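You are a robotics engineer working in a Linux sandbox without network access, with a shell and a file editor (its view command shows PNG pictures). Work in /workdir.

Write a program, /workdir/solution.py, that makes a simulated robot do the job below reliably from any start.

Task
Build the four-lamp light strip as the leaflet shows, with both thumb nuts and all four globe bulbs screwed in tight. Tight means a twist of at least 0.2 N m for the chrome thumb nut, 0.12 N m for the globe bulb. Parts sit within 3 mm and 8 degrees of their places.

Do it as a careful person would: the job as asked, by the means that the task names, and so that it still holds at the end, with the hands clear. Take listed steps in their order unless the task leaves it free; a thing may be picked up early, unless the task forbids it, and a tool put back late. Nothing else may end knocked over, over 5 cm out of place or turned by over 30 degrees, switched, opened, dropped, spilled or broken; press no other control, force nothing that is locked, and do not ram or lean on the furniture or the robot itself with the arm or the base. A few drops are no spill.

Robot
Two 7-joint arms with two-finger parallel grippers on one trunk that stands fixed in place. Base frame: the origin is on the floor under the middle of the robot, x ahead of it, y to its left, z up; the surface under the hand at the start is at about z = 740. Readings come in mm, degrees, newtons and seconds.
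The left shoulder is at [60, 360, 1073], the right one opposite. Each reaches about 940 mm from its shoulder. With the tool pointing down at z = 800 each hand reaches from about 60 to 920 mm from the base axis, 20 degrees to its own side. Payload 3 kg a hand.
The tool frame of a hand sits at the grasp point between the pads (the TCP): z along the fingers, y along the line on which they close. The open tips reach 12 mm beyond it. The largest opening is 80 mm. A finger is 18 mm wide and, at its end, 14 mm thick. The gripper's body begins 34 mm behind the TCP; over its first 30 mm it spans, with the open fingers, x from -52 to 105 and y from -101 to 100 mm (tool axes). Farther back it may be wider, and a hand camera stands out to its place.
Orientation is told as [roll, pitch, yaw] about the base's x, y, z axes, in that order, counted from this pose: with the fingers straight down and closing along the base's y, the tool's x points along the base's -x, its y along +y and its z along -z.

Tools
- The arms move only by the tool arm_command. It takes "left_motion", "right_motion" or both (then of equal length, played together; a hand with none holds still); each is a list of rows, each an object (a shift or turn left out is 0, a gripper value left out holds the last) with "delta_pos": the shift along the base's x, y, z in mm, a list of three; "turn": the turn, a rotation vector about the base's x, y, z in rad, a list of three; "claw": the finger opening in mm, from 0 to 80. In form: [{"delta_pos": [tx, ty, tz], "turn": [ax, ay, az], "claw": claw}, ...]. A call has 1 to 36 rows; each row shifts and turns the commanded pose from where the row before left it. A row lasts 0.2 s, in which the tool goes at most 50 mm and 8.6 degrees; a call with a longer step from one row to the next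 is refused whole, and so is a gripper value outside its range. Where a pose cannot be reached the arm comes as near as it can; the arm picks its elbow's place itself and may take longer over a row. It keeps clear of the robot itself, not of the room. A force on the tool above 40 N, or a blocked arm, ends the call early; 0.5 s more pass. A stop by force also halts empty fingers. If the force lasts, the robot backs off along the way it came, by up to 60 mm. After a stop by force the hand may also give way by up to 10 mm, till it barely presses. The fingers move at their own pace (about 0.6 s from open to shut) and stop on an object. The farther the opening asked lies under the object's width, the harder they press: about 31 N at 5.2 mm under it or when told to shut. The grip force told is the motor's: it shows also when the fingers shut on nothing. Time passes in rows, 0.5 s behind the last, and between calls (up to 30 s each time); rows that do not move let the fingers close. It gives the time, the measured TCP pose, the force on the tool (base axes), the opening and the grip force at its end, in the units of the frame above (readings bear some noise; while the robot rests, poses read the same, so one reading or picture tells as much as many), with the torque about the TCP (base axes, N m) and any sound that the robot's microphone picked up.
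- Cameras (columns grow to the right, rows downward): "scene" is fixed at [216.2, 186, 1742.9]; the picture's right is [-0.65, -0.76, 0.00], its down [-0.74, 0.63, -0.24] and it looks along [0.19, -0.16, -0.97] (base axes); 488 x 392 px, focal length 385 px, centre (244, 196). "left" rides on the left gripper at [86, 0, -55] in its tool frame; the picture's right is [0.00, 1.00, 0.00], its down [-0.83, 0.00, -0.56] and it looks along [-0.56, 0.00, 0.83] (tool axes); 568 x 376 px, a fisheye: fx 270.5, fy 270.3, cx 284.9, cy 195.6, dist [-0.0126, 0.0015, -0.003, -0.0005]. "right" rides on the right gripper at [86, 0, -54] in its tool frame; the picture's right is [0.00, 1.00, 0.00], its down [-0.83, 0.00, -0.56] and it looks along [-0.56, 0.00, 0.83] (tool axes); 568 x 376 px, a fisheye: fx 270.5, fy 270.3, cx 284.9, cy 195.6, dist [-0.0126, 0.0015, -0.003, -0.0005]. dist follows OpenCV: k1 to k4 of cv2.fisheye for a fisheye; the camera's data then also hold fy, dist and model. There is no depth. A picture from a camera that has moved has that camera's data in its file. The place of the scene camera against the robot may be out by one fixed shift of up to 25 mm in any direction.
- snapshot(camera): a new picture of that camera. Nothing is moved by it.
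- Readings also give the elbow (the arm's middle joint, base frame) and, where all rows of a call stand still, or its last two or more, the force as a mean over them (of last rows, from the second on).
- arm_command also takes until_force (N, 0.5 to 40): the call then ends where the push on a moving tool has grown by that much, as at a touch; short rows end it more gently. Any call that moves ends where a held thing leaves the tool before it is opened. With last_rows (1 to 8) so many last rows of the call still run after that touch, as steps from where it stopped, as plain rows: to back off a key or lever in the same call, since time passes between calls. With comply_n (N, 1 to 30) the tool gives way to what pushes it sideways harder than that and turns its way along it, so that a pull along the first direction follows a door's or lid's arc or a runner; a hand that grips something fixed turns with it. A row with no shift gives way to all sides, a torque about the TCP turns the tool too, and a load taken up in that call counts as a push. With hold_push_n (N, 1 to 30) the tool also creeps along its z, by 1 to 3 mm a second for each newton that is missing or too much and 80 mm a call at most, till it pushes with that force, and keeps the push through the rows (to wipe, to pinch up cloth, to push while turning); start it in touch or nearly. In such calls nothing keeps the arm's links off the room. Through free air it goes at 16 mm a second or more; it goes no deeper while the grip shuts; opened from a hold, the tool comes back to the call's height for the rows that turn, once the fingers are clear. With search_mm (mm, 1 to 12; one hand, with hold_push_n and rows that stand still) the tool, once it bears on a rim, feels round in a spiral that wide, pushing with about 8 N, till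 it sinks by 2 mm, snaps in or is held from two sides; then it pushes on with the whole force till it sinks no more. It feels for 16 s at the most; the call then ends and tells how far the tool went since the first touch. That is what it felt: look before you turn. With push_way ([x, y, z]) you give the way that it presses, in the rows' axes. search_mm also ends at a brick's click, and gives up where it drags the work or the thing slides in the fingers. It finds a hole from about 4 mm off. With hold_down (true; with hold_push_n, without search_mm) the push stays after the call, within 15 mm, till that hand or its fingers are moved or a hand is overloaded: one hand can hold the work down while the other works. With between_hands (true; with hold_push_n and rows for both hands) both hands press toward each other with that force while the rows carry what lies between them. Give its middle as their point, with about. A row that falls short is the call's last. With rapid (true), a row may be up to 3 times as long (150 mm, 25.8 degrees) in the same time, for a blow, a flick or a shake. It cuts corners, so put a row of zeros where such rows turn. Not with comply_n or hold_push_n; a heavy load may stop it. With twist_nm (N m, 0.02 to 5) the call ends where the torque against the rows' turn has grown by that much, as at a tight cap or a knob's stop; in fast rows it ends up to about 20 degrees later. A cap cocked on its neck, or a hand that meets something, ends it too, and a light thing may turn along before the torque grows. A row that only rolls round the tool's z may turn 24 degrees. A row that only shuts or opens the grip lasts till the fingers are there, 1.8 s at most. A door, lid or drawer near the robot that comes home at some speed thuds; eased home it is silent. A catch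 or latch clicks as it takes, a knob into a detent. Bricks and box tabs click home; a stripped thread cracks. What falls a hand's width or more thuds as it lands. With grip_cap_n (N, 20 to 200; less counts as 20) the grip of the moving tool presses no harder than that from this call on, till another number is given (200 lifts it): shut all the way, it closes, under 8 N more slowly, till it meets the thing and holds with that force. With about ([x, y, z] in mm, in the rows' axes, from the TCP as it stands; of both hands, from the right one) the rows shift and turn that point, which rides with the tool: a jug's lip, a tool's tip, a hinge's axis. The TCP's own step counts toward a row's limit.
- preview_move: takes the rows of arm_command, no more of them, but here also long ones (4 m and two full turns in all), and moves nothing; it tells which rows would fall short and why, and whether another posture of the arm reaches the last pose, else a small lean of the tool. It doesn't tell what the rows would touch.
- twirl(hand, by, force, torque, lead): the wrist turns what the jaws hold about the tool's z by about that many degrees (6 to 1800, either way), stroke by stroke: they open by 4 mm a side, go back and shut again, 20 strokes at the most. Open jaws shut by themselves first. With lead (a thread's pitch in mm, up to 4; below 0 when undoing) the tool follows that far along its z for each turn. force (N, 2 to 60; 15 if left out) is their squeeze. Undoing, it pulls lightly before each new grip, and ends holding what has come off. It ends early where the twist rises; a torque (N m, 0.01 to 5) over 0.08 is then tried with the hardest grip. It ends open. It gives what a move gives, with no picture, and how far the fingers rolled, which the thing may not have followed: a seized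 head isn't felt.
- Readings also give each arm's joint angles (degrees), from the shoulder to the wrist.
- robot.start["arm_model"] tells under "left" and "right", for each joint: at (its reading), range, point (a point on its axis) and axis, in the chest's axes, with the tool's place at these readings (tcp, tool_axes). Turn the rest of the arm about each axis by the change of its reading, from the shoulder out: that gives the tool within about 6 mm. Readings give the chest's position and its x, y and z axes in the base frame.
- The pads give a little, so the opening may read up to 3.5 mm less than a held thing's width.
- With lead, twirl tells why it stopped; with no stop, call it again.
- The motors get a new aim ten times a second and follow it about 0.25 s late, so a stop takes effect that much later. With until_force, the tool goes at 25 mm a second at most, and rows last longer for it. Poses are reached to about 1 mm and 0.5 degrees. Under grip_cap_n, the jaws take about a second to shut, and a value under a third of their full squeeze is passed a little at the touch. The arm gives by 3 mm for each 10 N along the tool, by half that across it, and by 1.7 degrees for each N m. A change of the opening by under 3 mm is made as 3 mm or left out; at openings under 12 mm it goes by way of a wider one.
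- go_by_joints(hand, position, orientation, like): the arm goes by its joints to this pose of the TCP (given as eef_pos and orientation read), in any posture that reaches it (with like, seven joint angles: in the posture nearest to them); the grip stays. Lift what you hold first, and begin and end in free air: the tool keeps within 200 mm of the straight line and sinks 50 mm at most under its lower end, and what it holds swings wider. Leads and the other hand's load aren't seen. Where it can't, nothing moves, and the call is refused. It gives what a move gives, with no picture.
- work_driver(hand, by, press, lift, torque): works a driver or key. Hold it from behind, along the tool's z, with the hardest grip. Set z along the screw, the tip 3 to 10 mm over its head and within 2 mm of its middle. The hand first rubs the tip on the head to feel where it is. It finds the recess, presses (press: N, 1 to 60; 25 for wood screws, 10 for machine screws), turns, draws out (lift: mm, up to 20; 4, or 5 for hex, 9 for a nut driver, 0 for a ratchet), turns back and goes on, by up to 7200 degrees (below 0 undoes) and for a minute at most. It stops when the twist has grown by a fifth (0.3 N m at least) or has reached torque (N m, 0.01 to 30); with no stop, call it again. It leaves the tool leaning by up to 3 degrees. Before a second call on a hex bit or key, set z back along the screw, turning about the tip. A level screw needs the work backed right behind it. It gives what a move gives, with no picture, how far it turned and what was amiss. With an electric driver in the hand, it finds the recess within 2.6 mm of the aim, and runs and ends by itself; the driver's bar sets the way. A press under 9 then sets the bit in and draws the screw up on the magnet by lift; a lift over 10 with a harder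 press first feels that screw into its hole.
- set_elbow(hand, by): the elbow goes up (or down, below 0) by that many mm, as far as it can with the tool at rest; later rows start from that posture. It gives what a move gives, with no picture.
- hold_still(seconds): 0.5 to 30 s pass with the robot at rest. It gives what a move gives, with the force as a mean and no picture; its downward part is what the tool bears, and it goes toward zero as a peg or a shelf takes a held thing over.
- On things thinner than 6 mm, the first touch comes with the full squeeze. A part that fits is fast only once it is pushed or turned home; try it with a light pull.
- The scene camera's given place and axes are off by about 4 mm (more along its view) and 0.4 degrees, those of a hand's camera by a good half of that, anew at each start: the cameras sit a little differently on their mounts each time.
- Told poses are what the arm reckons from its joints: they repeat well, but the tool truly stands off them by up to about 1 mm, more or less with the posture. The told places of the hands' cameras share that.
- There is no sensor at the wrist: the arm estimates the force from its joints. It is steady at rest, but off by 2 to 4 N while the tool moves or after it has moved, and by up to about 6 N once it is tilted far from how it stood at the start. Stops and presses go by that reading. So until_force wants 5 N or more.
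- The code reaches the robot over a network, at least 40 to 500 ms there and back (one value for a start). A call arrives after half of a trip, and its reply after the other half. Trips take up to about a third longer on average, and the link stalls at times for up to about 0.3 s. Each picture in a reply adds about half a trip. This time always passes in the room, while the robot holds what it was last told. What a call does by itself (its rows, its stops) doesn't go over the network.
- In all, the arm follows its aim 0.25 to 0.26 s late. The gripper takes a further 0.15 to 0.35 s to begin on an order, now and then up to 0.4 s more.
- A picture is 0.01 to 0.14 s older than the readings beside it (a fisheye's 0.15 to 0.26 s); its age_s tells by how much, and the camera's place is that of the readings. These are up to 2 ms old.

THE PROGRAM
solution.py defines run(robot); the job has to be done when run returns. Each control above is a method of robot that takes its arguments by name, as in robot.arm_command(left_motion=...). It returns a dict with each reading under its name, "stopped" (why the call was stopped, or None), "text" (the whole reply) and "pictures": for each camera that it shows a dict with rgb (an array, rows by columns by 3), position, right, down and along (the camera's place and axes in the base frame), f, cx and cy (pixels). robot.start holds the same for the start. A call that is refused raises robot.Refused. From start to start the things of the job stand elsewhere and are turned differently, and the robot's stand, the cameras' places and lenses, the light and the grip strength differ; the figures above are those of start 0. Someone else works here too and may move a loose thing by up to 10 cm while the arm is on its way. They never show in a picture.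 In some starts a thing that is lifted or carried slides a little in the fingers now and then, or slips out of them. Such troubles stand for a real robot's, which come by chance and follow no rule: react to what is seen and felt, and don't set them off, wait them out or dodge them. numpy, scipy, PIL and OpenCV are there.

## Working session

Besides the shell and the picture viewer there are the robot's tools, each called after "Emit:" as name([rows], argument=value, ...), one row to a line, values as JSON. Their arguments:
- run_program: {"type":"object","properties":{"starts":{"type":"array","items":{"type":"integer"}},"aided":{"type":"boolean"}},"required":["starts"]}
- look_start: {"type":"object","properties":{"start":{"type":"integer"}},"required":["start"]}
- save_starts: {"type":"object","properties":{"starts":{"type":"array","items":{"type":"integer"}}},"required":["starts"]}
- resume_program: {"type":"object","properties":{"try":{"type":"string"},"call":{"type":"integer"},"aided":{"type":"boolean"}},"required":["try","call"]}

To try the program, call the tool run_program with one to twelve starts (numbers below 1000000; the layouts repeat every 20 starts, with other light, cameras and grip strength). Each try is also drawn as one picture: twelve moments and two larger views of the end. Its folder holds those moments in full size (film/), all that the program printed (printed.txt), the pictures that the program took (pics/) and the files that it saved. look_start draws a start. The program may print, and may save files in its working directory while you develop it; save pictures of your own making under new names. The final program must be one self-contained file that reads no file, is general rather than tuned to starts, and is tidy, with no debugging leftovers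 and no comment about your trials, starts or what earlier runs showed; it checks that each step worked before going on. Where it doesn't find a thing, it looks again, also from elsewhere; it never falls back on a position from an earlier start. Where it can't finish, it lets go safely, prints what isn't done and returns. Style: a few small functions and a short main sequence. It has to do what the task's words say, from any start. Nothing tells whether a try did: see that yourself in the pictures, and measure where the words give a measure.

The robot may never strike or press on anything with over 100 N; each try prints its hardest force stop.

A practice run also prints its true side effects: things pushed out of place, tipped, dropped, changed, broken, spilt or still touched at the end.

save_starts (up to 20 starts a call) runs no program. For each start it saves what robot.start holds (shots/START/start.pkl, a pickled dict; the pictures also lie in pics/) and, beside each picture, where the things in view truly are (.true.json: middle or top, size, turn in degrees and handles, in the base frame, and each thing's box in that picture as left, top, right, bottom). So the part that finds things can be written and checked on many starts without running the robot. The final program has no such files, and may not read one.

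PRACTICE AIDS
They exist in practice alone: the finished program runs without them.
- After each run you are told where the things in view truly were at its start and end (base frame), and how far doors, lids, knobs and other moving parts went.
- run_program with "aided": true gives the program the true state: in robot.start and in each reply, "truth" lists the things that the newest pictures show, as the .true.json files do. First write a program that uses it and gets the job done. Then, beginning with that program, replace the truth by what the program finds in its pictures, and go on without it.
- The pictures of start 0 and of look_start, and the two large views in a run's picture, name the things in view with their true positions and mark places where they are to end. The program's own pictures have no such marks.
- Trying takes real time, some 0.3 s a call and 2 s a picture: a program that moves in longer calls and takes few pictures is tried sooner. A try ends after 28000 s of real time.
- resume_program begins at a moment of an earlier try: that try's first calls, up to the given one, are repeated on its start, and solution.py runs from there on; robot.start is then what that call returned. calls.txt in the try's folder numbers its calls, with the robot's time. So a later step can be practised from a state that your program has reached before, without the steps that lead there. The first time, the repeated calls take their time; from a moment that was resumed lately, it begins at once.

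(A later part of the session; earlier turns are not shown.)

```bash
cd /workdir && cat src/d.py
```

```text
# ---------------------------------------------------------------- finding the parts

SURE = 0.38  # the match that counts as having found a thing


def survey(bench):
    """Finds the whole kit and calibrates the camera on it."""
    views = bench.overviews
    for viewpoints in ([(520, 0, 360, 22), (480, 200, 240, 15), (480, -100, 240, 15)],
                       [(420, 100, 400, 15), (560, 250, 300, 25), (560, -150, 300, 25)]):
        views[:] = [bench.look_from([x, y, TABLE_Z + z], 0, pitch) for x, y, z, pitch in viewpoints]
        found = []
        for kind, count in KIT.items():
            spots = lattice([500, 0, bench.board_z + kind.height / 2], [280, 450, 0], 2.5 + kind.radius / 80)
            matches = search(views[1:2] if kind.radius > 100 else views, kind, found, spots, postures(kind), count)
            found += [thing for score, thing in matches if score > SURE]
        if len(found) == sum(KIT.values()):
            break
    else:
        raise Failure("some parts of the kit can't be seen")
    bench.things, bench.pan, bench.loose = found, found[0], found[1:]
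    level = np.median([thing.pos[2] for thing in found])
    for thing in found:
        thing.pos[2], thing.axes = level, turned(thing.yaw)
    views = views + [bench.look_from(bench.pan.pos + [x, 0, z], yaw, pitch) for x, z, yaw, pitch in (
        (15, 150, 0, 25), (-85, 130, 0, -15), (0, 130, 0, 0), (0, 130, -90, 0), (0, 150, -180, 0))]
    calibrate(views, found, bench.mount, (6, 5, 4, 3, 2, 1.5, 1, 1))
    bench.board_z, side = bench.pan.pos[2], bench.pan.local(nearest(found, NUT, bench.pan.pos).pos)[1]
    bench.board = Thing(BOARD, bench.pan.pos, turned(bench.pan.yaw + 180 * (side < 0)))
    bench.fixtures = [Thing(PEG, spacer.pos) for spacer in found if spacer.kind is SPACER]
    bench.fixtures += [Thing(RACK, (bulb.pos + nearest(bench.others(bulb), BULB, bulb.pos).pos) / 2, bench.pan.axes)
                       for bulb in found if bulb.kind is BULB]


def nearest(things, kind, point):
    return min((thing for thing in things if thing.kind is kind), key=lambda t: np.linalg.norm(t.pos - point))


def find_again(bench, part):
    """Looks for a part that isn't where it was, standing or fallen, in ever wider circles."""
    around = np.r_[part.middle[:2], bench.board_z + 15 + part.kind.height / 2]
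    for span, height, yaws in ((130, 130, (0, 0, -90)), (200, 190, (-45, -135, -180)), (420, 300, (0, 0, -90))):
        middle = np.clip(around, [370, -220, 0], [520, 500, np.inf])
        views = [bench.look_from([*(middle + turned(yaw) @ [40, side * height / 2, 0])[:2], bench.board_z + height],
                                 yaw, 15) for yaw, side in zip(yaws, (1, -1, 0))]
        score, match = search_anyhow(views, part.kind, bench.others(part), around, [span, span, 32])
        if score > SURE:
            part.pos, part.axes = match.pos, match.axes
            if part.kind is BULB:
                inspect_bulb(bench, part)
            elif not part.fallen and np.radians(part.tilt) * part.kind.radius < 4:
                settle(bench, part)
            return
    raise Failure(f"a {part.kind.name} is lost")


def inspect_bulb(bench, bulb):
    """Finds out which way a bulb points by looking under its globe from three sides."""
    above, others = np.r_[bulb.grasp_point[:2], bench.board_z + 130], bench.others(bulb)
    views = [bench.look_from(above + turned(yaw) @ [-85, 0, 0], yaw, 0) for yaw in (-90, -25, 40)]
    globe = Thing(GLOBE, bulb.grasp_point - BULB.grip * UP)
    refine(views, globe, others, [3, 3, 3, 0, 0, 0])
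    bulb.axes = bulb_axes(views, globe, others + bench.fixtures)
    bulb.pos = globe.pos + BULB.grip * (UP - bulb.axes[:, 2])


def settle(bench, part):
    """Puts an upright part level, and on the board or the table if it is that near to one."""
    part.pos, part.axes = part.middle - part.kind.height / 2 * UP, turned(part.yaw)
    for ground in (bench.board_z, bench.board_z - BOARD_THICKNESS):
        if abs(part.pos[2] - ground) < 2.5:
            part.pos[2] = ground


def measure(bench, view, part):
    """Measures a resting part in a close picture. Tells whether it is there."""
    others, turns = bench.others(part), part.kind.period or part.fallen
    seen = Thing(part.kind, part.pos, part.axes)
    refine([view], seen, others, [1, 1, 0, 0, 0, 3 * bool(turns)])
    if evidence([view], seen, others)[0] < SURE + 0.1:
        snap(view, seen, others, [10, 10, 0], (0, -4, 4, -8, 8) if turns else (0,))
        refine([view], seen, others, [2, 2, 0, 0, 0, 3 * bool(turns)])
    if evidence([view], seen, others)[0] < SURE - 0.08:
        return False
    part.pos, part.axes = seen.pos, seen.axes
    return True


def gone(bench, view, part):
    """Whether a picture shows plainly that a part has left its place."""
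    others = bench.others(part)
    match, share = evidence([view], part, others)
    return share > 0.8 and match < 0.2 and not measure(bench, view, Thing(part.kind, part.pos, part.axes))


# ---------------------------------------------------------------- picking and placing

NUDGES = [(0, 0), (0.7, 0), (-0.7, 0), (0, 0.7), (0, -0.7), (1.1, 1.1), (-1.1, -1.1), (1.1, -1.1), (-1.1, 1.1),
          (2, 0), (-2, 0), (0, 2), (0, -2)]


def handiest(bench, poses, part):
    """The index of the hand pose (pos, angles, opening) in reach with the best room for the hand and the wrist."""
    def merit(i):
        room, yaw = bench.clearance(*poses[i], part), poses[i][1][0]
        if part.fallen and not bench.held:
            return min(room, 2) - i / 100
        swing = abs(yaw - bench.hand.angles[0]) * part.kind.radius * bool(bench.held)
        return min(room, 5) + min(room, 12) / 10 - abs(yaw) / 120 - swing / 20000
    for i in sorted(range(len(poses)), key=merit, reverse=True):
        if -190 < poses[i][1][0] < 80 and bench.hand.reaches(poses[i][0] + 10 * UP, poses[i][1]):
            return i
    raise Failure(f"a {part.kind.name} is out of reach")


def grasp_poses(bench, part):
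    """The ways to take a part: from above, but a bulb that was laid out for it from behind its globe."""
    kind = part.kind
    if not part.fallen:
        yaws = [wrap(part.yaw + 70, 180) - 70] if kind is COVER else range(-180, 46, 15)
        return [(part.grasp_point, np.array([yaw, 0.0, 0.0]), min(80, kind.width + 18)) for yaw in yaws]
    heading, heights = np.degrees(np.arctan2(part.axes[1, 2], part.axes[0, 2])), part.world(kind.skin)[:, 2]
    if kind is BULB and np.linalg.norm(part.middle - bench.spare_spot) < 70 and abs(heading) < 45:
        return [(part.grasp_point, np.array([heading, 57, 0]), kind.width + 18)]
    ways = [(turn, part.grasp_point, kind.width + 14) for turn in (180, 0)]  # best with its top toward the camera
    if kind is not BULB and 70 < part.tilt < 110:
        ways += [(turn, part.middle, kind.height + 12) for turn in (90, -90)]
    lowest = [-np.inf, -np.inf, max(heights.min() + 13.5, heights.max() - 25)]
    return [(np.maximum(point + turned(heading) @ [0, aside, 0], lowest),
             np.array([wrap(heading + turn + 100) - 100, 0, 0]), opening)
            for turn, point, opening in ways for aside in (0, 4, -4)]


def still_there(bench, view, part):
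    """Measures a part in a picture, and looks for it and for any other loose part that has left its place."""
    missing = [] if measure(bench, view, part) else [part]
    missing += [other for other in bench.loose if other is not part and gone(bench, view, other)]
    for other in missing:
        find_again(bench, other)
    return not missing


def pick(bench, part):
    """Takes a part, looking twice on the way down. Tells whether it is in the fingers."""
    hand, kind, poses = bench.hand, part.kind, grasp_poses(bench, part)
    pos, angles, opening = poses[handiest(bench, poses, part)]
    top, offset = part.world(kind.skin)[:, 2].max(), pos - part.middle
    bench.travel([*pos[:2], top + 65], angles, opening)
    if not still_there(bench, bench.look_closely(), part):
        return False
    bench.move([*(part.middle + offset)[:2], top + 24], pace=10, rest=3)
    if not still_there(bench, bench.look(), part):
        return False
    bench.move([*(part.middle + offset)[:2], hand.pos[2]], squared(hand.angles, part))
    if not bench.lower(pos[2]):
        bench.move(hand.pos + 1.5 * UP)
    if hand.pos[2] < pos[2] + 10:
        hand.grip(0)
        if hand.read("opening") > min(kind.width, kind.height) - 6:
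            bench.hold(part)
            return True
        hand.grip(opening)
    else:  # something stands under a fingertip: another turn of the hand is tried next
        bench.fixtures += [Thing(PEG, hand.tool.world([0, side * (opening / 2 + 7), 26])) for side in (1, -1)]
    find_again(bench, part)
    return False


def squared(angles, part):
    """The hand's angles, turned a little so that its pads lie flat on a part that calls for that."""
    way = part.axes[:, 2] if part.fallen else part.axes[:, 0]
    off = wrap(np.degrees(np.arctan2(way[1], way[0])) - angles[0], 90)
    return angles + [off * (part.fallen or part.kind is COVER), 0, 0]


def measure_grasp(bench, view, bumped):
    """Measures how the held part sits in the fingers; it may have slid down, or tipped between the pads."""
    kind, others, frame = bench.held.kind, bench.others(bench.held), turned(bench.hand.angles[0])
    most = 5 if kind is BULB else 10 * (bumped or kind is COVER)
    guesses = [view.tool.carrying(Thing(None, [0, 0, 0], turned(0, tip)).carrying(bench.grasp))
               for tip in (0, *sorted(np.arange(-most, most + 1, 2.5), key=abs))]
    snap(view, guesses[1], others, [0, 0, 20])
    for guess in guesses:
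        refine([view], guess, others, [0.3, 0.5, 3, 0.3, 2 if most else 0.3, 3 * bool(kind.period)], frame)
    matches = [evidence([view], guess, others)[0] + 0.1 * (guess is guesses[0]) for guess in guesses]
    bench.grasp = view.tool.seeing(guesses[np.argmax(matches)])


def seat_of(bench, step, along, view=None):
    """Where a part is let into the strip (a screwed one goes deeper later), measured anew if a picture is given."""
    spot = bench.pan.world([along, 0, 0])
    guide = bench.pan if step.guide is PAN else nearest(bench.things, HOLDER, spot)
    seen = Thing(step.guide, guide.pos, guide.axes)
    if view:
        refine([view], seen, [bench.held] if step.guide is SOCKET else bench.others(guide), [0.5, 0.5, 0, 0, 0, 0])
    spot = seen.world([along * (step.guide is PAN), 0, 0])
    height = step.foot + (step.thread.depth if step.thread else 0)
    return Thing(step.kind, [*spot[:2], bench.board_z + height], bench.pan.axes)


def sight_holder(bench, along):
    """Measures where a lampholder stands, for it has play in its pocket."""
    holder = nearest(bench.things, HOLDER, bench.pan.world([along, 0, 0]))
    bench.travel(holder.pos + 100 * UP, np.zeros(3))
    view, socket = bench.look_closely(), Thing(SOCKET, holder.pos)
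    snap(view, socket, [], [3, 3, 0])
    refine([view], socket, [], [1, 1, 0, 0, 0, 0])
    holder.pos = socket.pos


def hand_pose(bench, pos, axes):
    """The pose of the hand that gives the held part a place."""
    tool_axes = axes @ bench.grasp.axes.T
    yaw, pitch, roll = Rotation.from_matrix(tool_axes @ DOWN).as_euler("xyz", degrees=True)[::-1]
    return pos - tool_axes @ bench.grasp.pos, np.array([wrap(yaw + 70) - 70, pitch, roll])


def askew(bench):
    """Whether the held part is too far out of line with the fingers to be set in."""
    return 180 - bench.grasp.tilt > (32 if bench.held.kind is BULB else 16)


def insert(bench, step, along):
    """Sets the held part on its seat, trying round the aim if it catches on a rim. Tells whether it went in."""
    hand, part, seat = bench.hand, bench.held, seat_of(bench, step, along)
    rim = (bench.board_z + step.entry - seat.pos[2]) * UP
    turns = [turned(turn) for turn in range(0, 360, part.kind.period or 15)]
    poses = [(*hand_pose(bench, seat.pos, turn @ seat.axes), part.kind.width + 11) for turn in turns]
    choice = handiest(bench, poses, part)
    bench.travel(poses[choice][0] + rim + 16 * UP, poses[choice][1])
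    for nudge in NUDGES:
        view = bench.look_closely()
        measure_grasp(bench, view, bumped=any(nudge))
        if askew(bench):
            break
        seat = seat_of(bench, step, along, view)
        pos, angles = hand_pose(bench, seat.pos + [*nudge, 0], turns[choice] @ seat.axes)
        bench.move(pos + rim + 7 * UP, angles, pace=6, rest=1)
        if part.kind is COVER:
            hand.turn_exactly(angles[0])
            if bench.lower(pos[2] + 28):
                hand.wobble_down(16)
        for _ in range(2):
            bench.lower(pos[2] - 2.5)
            if hand.read("eef_pos")[2] < pos[2] + 2:
                return True
        bench.move([*hand.pos[:2], pos[2] + rim[2] + 16], pace=8, rest=3)
    return False


def let_go(bench):
    """Opens the fingers a little if they grip, and draws the hand up."""
    bench.held = None
    if bench.hand.read("finger_force") > 5:
        bench.hand.grip(min(80, bench.hand.read("opening") + 11))
    bench.move(bench.hand.pos + 55 * UP, pace=12, rest=3)


def pose_to_set_down(bench, spot, angles):
    """Where the hand puts the held part down on a spot, as gently as its bulk allows."""
    tool = Thing(None, [0, 0, 0], turned(*angles) @ DOWN)
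    part = tool.carrying(bench.grasp)
    hand_low = min(tool.world(skin(solid, 200))[:, 2].min() for solid in hand_solids(0))
    bearing = GLOBE if part.kind is BULB else part.kind  # a bulb's neck gives way till the globe lies
    return spot - np.r_[part.middle[:2], min(part.world(bearing.skin)[:, 2].min() + 1, hand_low - 2)]


def set_down(bench, pos, angles):
    bench.travel(pos + 30 * UP, angles)
    bench.lower(pos[2])
    let_go(bench)


def put_back(bench):
    set_down(bench, *hand_pose(bench, bench.origin.pos - UP, bench.origin.axes))


def free_spot(bench, angles):
    """A bare place on the table, beside the kit, where the hand can put the held part down at these angles."""
    view = bench.overviews[1]
    clutter = np.abs(view.softened(1.5))
    spots = lattice([410, 420, bench.board_z - BOARD_THICKNESS], [20, 160, 0], 20)
    for spot in sorted(spots, key=lambda s: view.sample(clutter, lattice(s + [60, 0, 0], [140, 135, 0], 5)).mean()):
        pos = pose_to_set_down(bench, spot, angles)
        if bench.clearance(pos, angles, 40, bench.held) > 20 and bench.hand.reaches(pos, angles):
            return spot
    raise Failure(f"there is no room to stand a {bench.held.kind.name} up")


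def stand_up(bench):
    """Tips the held, fallen part upright on a free spot, or first lays it there to take it the right way round.

    The hand tips with its fingers toward the robot, which keeps the forearm high.
    """
    part, (ahead, aside, down) = bench.held, bench.grasp.axes[:, 2]
    bearing = np.degrees(np.arctan2(aside, ahead))
    if part.kind is BULB:
        angles = np.array([wrap(bearing - 90) - 85, 0, 0])
    elif abs(bearing) < 30 or down > 0.9:
        angles = np.array([15, np.clip(np.degrees(np.arccos(-down)) - part.kind.lean, 0, 72), 0])
    else:
        angles = np.array([bearing / 2 - 80, 0, 0])
    bench.spare_spot = free_spot(bench, angles)
    set_down(bench, pose_to_set_down(bench, bench.spare_spot, angles), angles)
    find_again(bench, part)


def seated(part, seat):
    off = wrap(part.yaw - seat.yaw, part.kind.period) if part.kind.period else 0
    return np.linalg.norm(part.pos - seat.pos) < 2.8 and part.tilt < 8 and abs(off) < 6


def bring(bench, part, step, along):
    """One try at bringing a part to its seat. Afterwards its place is known, wherever it has got to."""
    bench.unwind()
    if step.guide is not PAN:
        sight_holder(bench, along)
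    if not pick(bench, part):
        return
    if askew(bench):
        stand_up(bench)
    elif not insert(bench, step, along):
        put_back(bench)
        find_again(bench, part)
    elif step.thread:
        part.pos, part.axes = seat_of(bench, step, along).pos, LEVEL
    else:
        let_go(bench)
        part.pos[2], part.axes = bench.board_z + step.foot, turned(part.yaw)
        if not (measure(bench, bench.look_closely(), part) and seated(part, seat_of(bench, step, along))):
            find_again(bench, part)


def place(bench, step, along):
    """Puts a part on its seat, finding it again whenever it is moved, slips or falls."""
    part = nearest(bench.loose, step.kind, seat_of(bench, step, along).pos)
    for _ in range(12):
        try:
            bring(bench, part, step, along)
        except Slipped:
            part.pos[2] = bench.board_z
            find_again(bench, part)
        if seated(part, seat_of(bench, step, along)):
            bench.loose.remove(part)
            return part
    raise Failure(f"a {part.kind.name} doesn't go into its place")


# ---------------------------------------------------------------- screwing

def nip_up(hand):
    """Turns a nut on with the hardest grip. Tells whether the pads rode over its corners, which takes 0.3 N m."""
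    hand.grip(0)
    openings = []
    for _ in range(14):
        hand.move(hand.pos, hand.angles - [8, 0, 0])
        openings.append(hand.read("opening"))
    hand.grip(NUT.width + 13)
    return np.ptp(openings[-6:]) > 0.7


def screw_in(bench, part, thread):
    """Screws a seated part down until it has made its turns and is tight."""
    hand, upright = bench.hand, np.array([-60.0, 0, 0])
    if not bench.held or np.linalg.norm(hand.read("eef_pos") - part.grasp_point) > 3.5 or np.hypot(*hand.angles[1:]) > 3:
        let_go(bench)
        bench.travel(part.grasp_point + 50 * UP, upright, part.kind.width + 14)
        if not bench.lower(part.grasp_point[2]):
            raise Failure(f"the fingers can't get round a {part.kind.name}")
    bench.held, start, share = None, part.pos, 0
    for _ in range(7):
        rolled, twisted = hand.twirl(thread)
        share += rolled / 360 * thread.lead / thread.depth
        part.pos = start - min(share, 1) * thread.depth * UP
        bench.move(part.grasp_point, upright if part.kind is NUT else hand.angles * [1, 0, 0])
        if twisted and share > 0.9 and (part.kind is not NUT or nip_up(hand)):
            let_go(bench)
            return
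    raise Failure(f"a {part.kind.name} doesn't come tight")


# ---------------------------------------------------------------- the job

def clear_away(bench):
    """Puts down what is held, and lifts the hand clear of the work."""
    try:
        if bench.held in bench.loose:
            put_back(bench)
        let_go(bench)
    except (Failure, Slipped):
        bench.hand.grip(min(80, bench.hand.read("opening") + 11))
    bench.hand.move([*bench.hand.pos[:2], bench.board_z + 260])


def run(robot):
    bench, to_do = Bench(robot), [(step, along) for step in STEPS for along in step.places]
    try:
        Hand(robot, "right").move([320, -580, TABLE_Z + 340])
        survey(bench)
        while to_do:
            step, along = to_do[0]
            part = place(bench, step, along)
            if step.thread:
                screw_in(bench, part, step.thread)
            to_do.pop(0)
    except (Failure, robot.Refused) as trouble:
        print(f"Stopped: {trouble}. Not fitted:", ", ".join(step.kind.name for step, _ in to_do))
    clear_away(bench)
```

```bash
cd /workdir && cat dev/show.py dev/lib.py && ls runs/035_start23 | head -30 && ls runs/035_start23/pics | head -20
```

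```text
exec(open('/workdir/dev/lib.py').read())
# show.py run x y z scale n1 n2 ...
run=sys.argv[1]; c=np.array(sys.argv[2:5],float); sc=int(sys.argv[5]); ims=[]
for n in sys.argv[6:]:
    v,T,held,truth=loadv(f'runs/{run}/v{int(n):03d}.pkl')
    ims.append(np.vstack([draw(v,[],sc,(c,(400,400))),draw(v,T,sc,(c,(400,400)))]))
cv2.imwrite('m.png',np.hstack(ims))
import pickle,glob,time,sys
exec(open('/workdir/src/a.py').read()+open('/workdir/src/b.py').read())
np.set_printoptions(precision=2,suppress=True,linewidth=170)
DOWN=np.diag([-1.,1.,-1.])
def load(f,mount):
    p=pickle.load(open(f,'rb')); st=p['state']
    return View(p,Thing(None,st['left_eef_pos'],turned(*st['left_orientation'][::-1])@DOWN),st['left_opening'],mount)
def layout():
    R=turned(90)
    T=[Thing(HOLDER,(333,y,752),R) for y in(220,155,-55,-120)]+[Thing(SPACER,(333,y,752)) for y in(85,15)]+[Thing(NUT,(397,y,752)) for y in(85,15)]
    T+=[Thing(SLEEVE,(397,y,752)) for y in(222,155,-55,-122)]+[Thing(BULB,(x,y,752)) for x in(335,419) for y in(295,-195)]
    return T+[Thing(COVER,(573,50,752),R),Thing(PAN,(485,50,752),R)]
def err(t,T):
    o=min([o for o in T if o.kind is t.kind],key=lambda o:np.linalg.norm(o.pos-t.pos)); return t.pos-o.pos
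def draw(v,things,sc=3,crop=None):
    im=cv2.resize(v.picture['rgb'],None,fx=sc,fy=sc,interpolation=cv2.INTER_CUBIC)
    for t in things:
        for u in v.outline(t,things,1.5)[1]: cv2.circle(im,tuple(np.round(((u+.5)*sc-.5)*16).astype(int)),12,(0,255,0) if t.kind is not PAN else(255,0,0),-1,cv2.LINE_AA,4)
    if crop is not None:
        u=(v.project(np.array(crop[0],float))*sc).astype(int); im=cv2.getRectSubPix(im,crop[1],(int(u[0]),int(u[1])))
    return np.ascontiguousarray(im[::-1,::-1,::-1])
KINDS={k.name:k for k in globals().values() if isinstance(k,Kind)} if False else {}
for _k in list(globals().values()):
    if isinstance(_k,Kind): KINDS[_k.name]=_k
def loadv(f):
    p=pickle.load(open(f,'rb')); v=load(f,Thing(None,*p['mount']))
    T=[Thing(KINDS[n],a,b) for n,a,b in p['things'] if n in KINDS]
    return v,T,(T[p['held']] if p['held'] is not None else None),p['truth']
def tru(truth,t):
    w={'thumb nut':'nut','back pan':'pan'}.get(t.kind.name,t.kind.name)
    T=[o for o in truth or [] if w in o['name']]
    return min(T,key=lambda o:np.linalg.norm(np.array(o['centre'][:2])-t.pos[:2]))['centre'] if T else None
calls.txt
film
film.png
log.txt
pics
printed.txt
solution.py
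v000.pkl
v001.pkl
v002.pkl
v003.pkl
v004.pkl
v005.pkl
v006.pkl
v007.pkl
v008.pkl
v009.pkl
v010.pkl
v011.pkl
v012.pkl
v013.pkl
v014.pkl
v015.pkl
v016.pkl
v017.pkl
v018.pkl
v019.pkl
v020.pkl
v021.pkl
v022.pkl
000_left.json
000_left.png
000_right.json
000_right.png
000_scene.json
000_scene.png
006_left.json
006_left.png
011_left.json
011_left.png
014_left.json
014_left.png
019_left.json
019_left.png
024_left.json
024_left.png
027_left.json
027_left.png
031_left.json
031_left.png
```

```bash
cd /workdir && python3 dev/show.py 035_start23 414 -7 764 3 10 13 14 18
```

```text
(no output)
```

View /workdir/m.png

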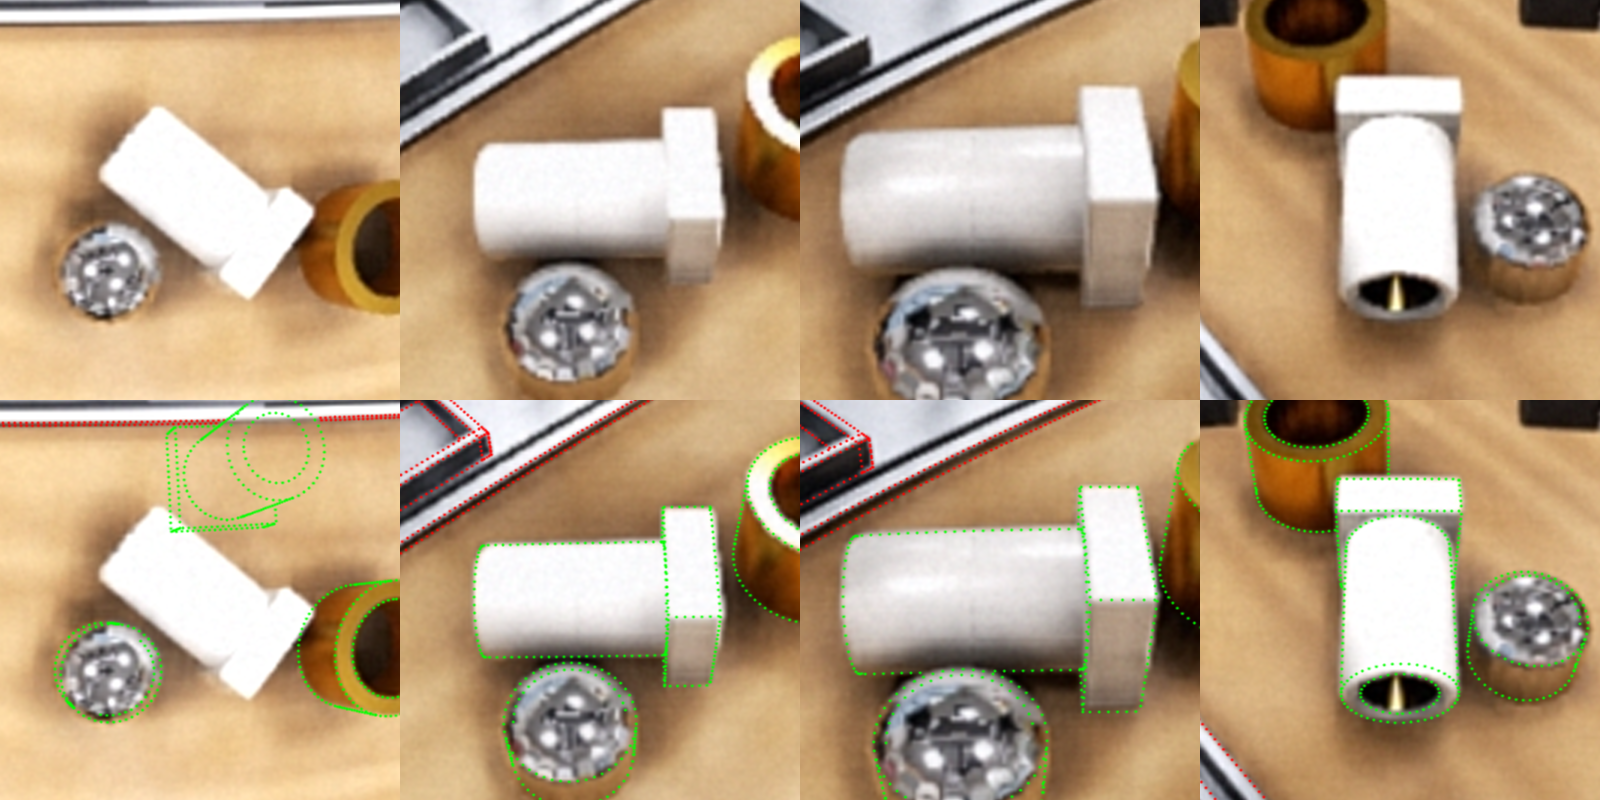

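```bash
cd /workdir && awk '$1>915 && $1<1090' runs/035_start24/log.txt | cut -c1-220
```

```text
 916.5   lower 793.2 False [487.8 208.8 820.4] F [ 0.3 -1.7  0.3] stopped in row 4 (left hand): the force on the tool changed by as much as was asked; the commanded pose now li
 917.7   lower 793.2 False [487.9 208.9 820.4] F [-0.6 -1.7  1.3] stopped in row 2 (left hand): the force on the tool changed by as much as was asked; the commanded pose now li
 919.4 look 75 [487.3 209.1 834.6] [ -0.3  -1.6 -30.7] cmd [487.61 208.61 834.7 ] [-30.91  -1.67   0.03]
 919.4   follow back pan [487.17  50.85 750.3 ] yaw 89.56 tilt 0.0
 919.4   grasp [-0.67  0.03 18.64] axis [ -1.88   0.01 -57.27] sleeve [488.29 208.43 815.99] yaw 44.75 tilt 0.4 [0.63 0.7 ] 
 919.4   seat sleeve [488.96 208.13 777.3 ] yaw 89.56 tilt 0.0
 923.1   lower 793.4 False [488.3 209.8 820.5] F [-0.7 -1.7  0.1] stopped in row 4 (left hand): the force on the tool changed by as much as was asked; the commanded pose now li
 924.4   lower 793.4 False [488.3 209.9 820.5] F [-0.6 -1.1  0.2] stopped in row 2 (left hand): the force on the tool changed by as much as was asked; the commanded pose now li
 926.1 look 76 [487.6 209.1 834.4] [ -0.3  -1.6 -30.7] cmd [487.84 209.47 834.91] [-30.89  -1.88   0.01]
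 926.1   follow back pan [487.19  50.79 750.3 ] yaw 89.56 tilt 0.0
 926.1   grasp [-0.75  0.02 18.79] axis [ -1.75   0.   -57.27] sleeve [488.66 208.38 815.64] yaw 44.75 tilt 0.3 [0.69 0.7 ] 
 926.1   seat sleeve [488.97 208.11 777.3 ] yaw 89.56 tilt 0.0
 929.8   lower 793.6 False [487.7 207.9 820.6] F [-0.4 -1.5 -0.2] stopped in row 4 (left hand): the force on the tool changed by as much as was asked; the commanded pose now li
 931.0   lower 793.6 False [487.8 208.1 820.6] F [ 0.1 -0.6  0.1] stopped in row 3 (left hand): the force on the tool changed by as much as was asked; the commanded pose now li
 932.8 look 77 [487.6 208.  834.3] [ -0.3  -1.6 -30.7] cmd [487.82 208.07 835.06] [-30.89  -1.75   0.  ]
 932.8   follow back pan [487.09  50.9  750.3 ] yaw 89.53 tilt 0.0
 932.8   grasp [-0.85  0.17 18.53] axis [ -1.68   0.03 -57.28] sleeve [488.81 207.36 815.8 ] yaw 44.75 tilt 0.3 [0.71 0.71] 
 932.8   seat sleeve [488.87 208.15 777.3 ] yaw 89.53 tilt 0.0
 936.5   lower 793.3 False [488.6 210.4 820.4] F [-0.2 -1.7  1. ] stopped in row 4 (left hand): the force on the tool changed by as much as was asked; the commanded pose now li
 937.8   lower 793.3 False [488.7 210.5 820.4] F [-0.6 -1.6  0.5] stopped in row 3 (left hand): the force on the tool changed by as much as was asked; the commanded pose now li
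 939.5 look 78 [488.4 210.4 834.7] [ -0.3  -1.6 -30.7] cmd [488.69 209.81 834.8 ] [-30.92  -1.68   0.03]
 939.5   follow back pan [487.46  50.64 750.3 ] yaw 89.59 tilt 0.0
 939.5   grasp [-0.93  0.16 18.74] axis [ -1.8    0.02 -57.27] sleeve [489.68 209.71 816.  ] yaw 44.75 tilt 0.4 [0.69 0.7 ] 
 939.5   seat sleeve [489.11 207.92 777.3 ] yaw 89.59 tilt 0.0
 943.2   lower 793.5 False [487.  207.7 820.5] F [-0.9 -0.7  0.5] stopped in row 4 (left hand): the force on the tool changed by as much as was asked; the commanded pose now li
 944.4   lower 793.5 False [487.  207.8 820.5] F [-1.1 -1.2  0.7] stopped in row 2 (left hand): the force on the tool changed by as much as was asked; the commanded pose now li
 946.1 look 79 [486.6 207.3 834.9] [ -0.3  -1.6 -30.7] cmd [486.62 207.46 835.  ] [-30.86  -1.8    0.02]
 946.1   follow back pan [487.45  50.61 750.3 ] yaw 89.58 tilt 0.0
 946.1   grasp [-1.02  0.2  18.75] axis [ -1.68   0.03 -57.28] sleeve [487.98 206.6  816.19] yaw 44.75 tilt 0.3 [0.7  0.71] 
 946.1   seat sleeve [489.2  207.96 777.3 ] yaw 89.58 tilt 0.0
 949.8   lower 793.5 False [488.8 207.7 820.4] F [-1.4 -0.8  0.7] stopped in row 4 (left hand): the force on the tool changed by as much as was asked; the commanded pose now li
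 951.0   lower 793.5 False [488.8 207.8 820.4] F [-1.1 -0.5  0.5] stopped in row 3 (left hand): the force on the tool changed by as much as was asked; the commanded pose now li
 952.8 look 80 [488.5 207.3 835. ] [ -0.3  -1.6 -30.7] cmd [488.84 207.49 835.01] [-30.88  -1.68   0.03]
 952.8   follow back pan [487.05  50.67 750.3 ] yaw 89.55 tilt 0.0
 952.8   grasp [-1.1   0.03 18.86] axis [ -1.64  -0.   -57.28] sleeve [489.87 206.41 816.18] yaw 44.75 tilt 0.3 [0.73 0.7 ] 
 952.8   seat sleeve [488.85 207.97 777.3 ] yaw 89.55 tilt 0.0
 956.5   lower 793.6 False [486.  210.  820.5] F [ 0.  -1.2  0.7] stopped in row 4 (left hand): the force on the tool changed by as much as was asked; the commanded pose now li
 957.8   lower 793.6 False [485.8 210.1 820.1] F [ 0.5 -1.2  0.4] stopped in row 2 (left hand): the force on the tool changed by as much as was asked; the commanded pose now li
 959.5 look 81 [486.2 210.  835.6] [ -0.3  -1.6 -30.7] cmd [486.32 209.89 835.12] [-30.9   -1.64  -0.  ]
 959.5   follow back pan [487.42  50.53 750.3 ] yaw 89.57 tilt 0.0
 959.5   grasp [-1.18 -0.06 19.05] axis [ -1.68  -0.02 -57.28] sleeve [487.59 208.99 816.59] yaw 44.75 tilt 0.3 [0.7 0.7] 
 959.5   seat sleeve [489.25 207.82 777.3 ] yaw 89.57 tilt 0.0
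 963.5   lower 793.8 False [489.8 209.3 820.5] F [-0.5 -1.1  1.6] stopped in row 5 (left hand): the force on the tool changed by as much as was asked; the commanded pose now li
 964.7   lower 793.8 False [489.7 209.3 820.5] F [ 0.5 -2.1  0.1] stopped in row 3 (left hand): the force on the tool changed by as much as was asked; the commanded pose now li
 966.5 look 82 [489.  208.7 834.6] [ -0.3  -1.6 -30.7] cmd [489.79 208.76 835.31] [-30.89  -1.68  -0.02]
 966.5   follow back pan [487.16  50.72 750.3 ] yaw 89.57 tilt 0.0
 966.5   grasp [-1.27 -0.04 18.89] axis [ -1.69  -0.02 -57.27] sleeve [490.47 207.67 815.75] yaw 44.75 tilt 0.3 [0.74 0.7 ] 
 966.5   seat sleeve [488.89 208.   777.3 ] yaw 89.57 tilt 0.0
 970.2   lower 793.6 False [485.7 208.8 820.4] F [ 0.  -1.  -0.3] stopped in row 4 (left hand): the force on the tool changed by as much as was asked; the commanded pose now li
 971.5   lower 793.6 False [485.4 209.1 819.9] F [ 0.1 -0.6 -0.6] stopped in row 2 (left hand): the force on the tool changed by as much as was asked; the commanded pose now li
 973.2 look 83 [485.3 208.7 835.6] [ -0.3  -1.6 -30.7] cmd [485.35 208.98 835.15] [-30.89  -1.69  -0.02]
 973.2   follow back pan [487.26  50.32 750.3 ] yaw 89.56 tilt 0.0
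 973.2   grasp [-1.34 -0.08 19.03] axis [ -1.68  -0.04 -57.28] sleeve [486.82 207.59 816.62] yaw 44.75 tilt 0.3 [0.72 0.7 ] 
 973.2   seat sleeve [489.03 207.57 777.3 ] yaw 89.56 tilt 0.0
 977.1   lower 793.8 False [487.4 210.6 820.4] F [-0.3 -0.3  0.7] stopped in row 4 (left hand): the force on the tool changed by as much as was asked; the commanded pose now li
 978.3   lower 793.8 False [487.4 210.7 820.4] F [0.5 0.3 0.2] stopped in row 3 (left hand): the force on the tool changed by as much as was asked; the commanded pose now li
 980.1 look 84 [487.1 210.9 834.9] [ -0.3  -1.6 -30.7] cmd [487.45 210.63 835.28] [-30.89  -1.68  -0.04]
 980.1   follow back pan [487.31  50.46 750.3 ] yaw 89.56 tilt 0.0
 980.1   grasp [-1.42 -0.04 19.05] axis [ -1.7   -0.03 -57.27] sleeve [488.71 209.78 815.89] yaw 44.75 tilt 0.3 [0.74 0.7 ] 
 980.1   seat sleeve [489.11 207.72 777.3 ] yaw 89.56 tilt 0.0
 983.9   lower 793.8 False [487.2 207.4 820.2] F [-0.1 -1.3  0.7] stopped in row 4 (left hand): the force on the tool changed by as much as was asked; the commanded pose now li
 985.1   lower 793.8 False [487.1 207.5 820.2] F [-0.5 -0.7  0.9] stopped in row 2 (left hand): the force on the tool changed by as much as was asked; the commanded pose now li
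 986.9   inserted False
 994.6   lower 768.3 False [397.7 224.2 770.5] F [-0.2 -1.5  1.7] stopped in row 11 (left hand): the force on the tool changed by as much as was asked; the commanded pose now l
 998.3 PUT BACK
1003.3 look 85 [438.5 287.9 880.5] [-0.1 15.2  0.1] cmd [438.3  287.54 880.38] [ 0.04 15.08 -0.04]
1006.1 look 86 [438.4 157.2 880.2] [-0.1 14.9  0. ] cmd [438.26 157.26 880.26] [ 0.   14.96 -0.04]
1010.8 look 87 [397.9 182.7 880.5] [  0.1  15.  -89.8] cmd [398.06 182.46 880.38] [-89.92  15.     0.04]
1010.8   search 6s [('0.66', 'sleeve [399.35 221.41 750.11] yaw 1.66 tilt 0.3'), ('0.27', 'sleeve [377.31 292.48 785.66] yaw 93.43 tilt 97.1 mid [377.28 280.92 784.22]'), ('0.23', 'sleeve [377.69 272.95 754.73] yaw 91.30
1010.8   search 3s [('0.66', 'sleeve [399.35 221.4  750.16] yaw 1.83 tilt 0.4')]
1010.8 FOUND AGAIN sleeve [399.28 221.41 750.3 ] yaw 1.66 tilt 0.0 
1010.8   joints [ -9.2  -3.8  40.7 154.  -16.8  38.  -44.4] 
1025.0 look 88 [489.3 207.5 854.1] [ 0.3  0.  -0.3] cmd [489.15 207.69 854.22] [-0.12  0.    0.12]
1025.0   follow back pan [487.38  50.56 750.3 ] yaw 89.62 tilt 0.0
1025.0   sight lampholder [488.06 207.75 754.3 ] yaw 89.89 tilt 0.0 
1030.7 look 89 [398.4 220.7 838.5] [  0.   -0.2 -75. ] cmd [398.87 221.14 838.56] [-75.    -0.08   0.  ]
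1030.7   follow back pan [488.06  50.49 750.3 ] yaw 89.89 tilt 0.0
1030.7   measure True sleeve [399.19 221.03 750.3 ] yaw 1.99 tilt 0.0 [0.7 1. ] 
1033.7 look 90 [399.2 220.6 797.6] [  0.   -0.2 -75. ] cmd [399.19 221.03 797.6 ] [-75.    -0.08   0.  ]
1033.7   measure True sleeve [398.96 220.87 750.3 ] yaw 1.99 tilt 0.0 [0.61 1.  ] 
1037.9   lower 770.3 True [399.4 220.5 771. ] F [ 0.5 -0.8  2.1] 
1039.8   hold 30.9 [ 0.52  0.   20.8 ]
1045.2 look 91 [488.4 207.6 837.3] [ -0.2  -0.1 -32.3] cmd [488.38 207.5  837.18] [-32.18  -0.16  -0.08]
1045.2   follow back pan [487.41  50.55 750.3 ] yaw 89.61 tilt 0.0
1045.2   grasp [ 0.51  0.14 20.2 ] axis [ -0.22  -0.02 -57.3 ] sleeve [488.04 207.91 817.1 ] yaw 44.69 tilt 0.2 [0.68 0.74] 
1045.2   seat sleeve [488.03 207.8  777.3 ] yaw 89.61 tilt 0.0
1050.5   lower 795.0 False [488.9 207.2 797.8] F [-0.1 -0.5  0.9] stopped in row 11 (left hand): the force on the tool changed by as much as was asked; the commanded pose now l
1050.5   inserted True
1054.2 look 92 [488.4 207.2 853. ] [ -0.2  -0.1 -32.3] cmd [488.32 207.46 852.8 ] [-32.38  -0.22  -0.02]
1054.2   follow back pan [487.1  50.5 750.3] yaw 89.54 tilt 0.0
1054.2   measure True sleeve [488.88 207.47 777.3 ] yaw 44.62 tilt 0.0 [0.6  0.82] 
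1054.2 DONE sleeve 157.5 real 319s
1054.2   joints [-17.   10.8  34.4 146.  -13.6  25.6  -3. ] 
1058.5 look 93 [486.6  -2.1 854.7] [-0.2  0.1  0.1] cmd [486.57  -1.9  854.46] [ 0.04  0.04 -0.08]
1058.5   follow back pan [487.45  50.06 750.3 ] yaw 89.78 tilt 0.0
1058.5   sight lampholder [487.39  -2.85 754.3 ] yaw -0.07 tilt 0.0 
1063.4 look 94 [ 421.  -195.5  890. ] [ 0.1 -0.2 29.9] cmd [ 420.74 -195.22  890.06] [29.96 -0.08  0.04]
1063.4   follow back pan [487.13  50.03 750.3 ] yaw 89.89 tilt 0.0
1063.4   measure True bulb [ 420.87 -195.04  750.3 ] yaw -0.60 tilt 0.0 [0.87 1.  ] 
1066.6 look 95 [ 421.1 -195.5  849.2] [ 0.1 -0.2 29.9] cmd [ 420.87 -195.04  849.1 ] [29.96 -0.08  0.04]
1066.6   measure True bulb [ 420.89 -194.44  750.3 ] yaw -0.60 tilt 0.0 [0.75 1.  ] 
1072.2   lower 800.3 True [ 420.6 -195.2  799.7] F [-0.6 -0.9  2. ] 
1074.1   hold 49.7 [-0.37 -0.09 49.6 ]
1080.4 look 96 [486.9  -3.7 865. ] [-0.1  0.   0.5] cmd [486.9  -3.7 865. ] [ 0.5  0.  -0.1]
1080.4   follow back pan [487.6   50.16 750.3 ] yaw 89.76 tilt 0.0
1080.4   grasp [-0.34 -0.02 49.45] axis [ -0.06   0.07 -57.3 ] bulb [487.24  -3.8  815.55] yaw -30.00 tilt 0.2 [0.52 0.87] 
1080.4   seat bulb [487.64  -2.81 789.3 ] yaw 89.76 tilt 0.0
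1085.1   lower 836.3 False [487.2  -2.7 839.6] F [-0.6 -0.7  2. ] stopped in row 7 (left hand): the force on the tool changed by as much as was asked; the commanded pose now li
1085.1   inserted True
1085.1 DONE bulb -52.5 real 36s
```

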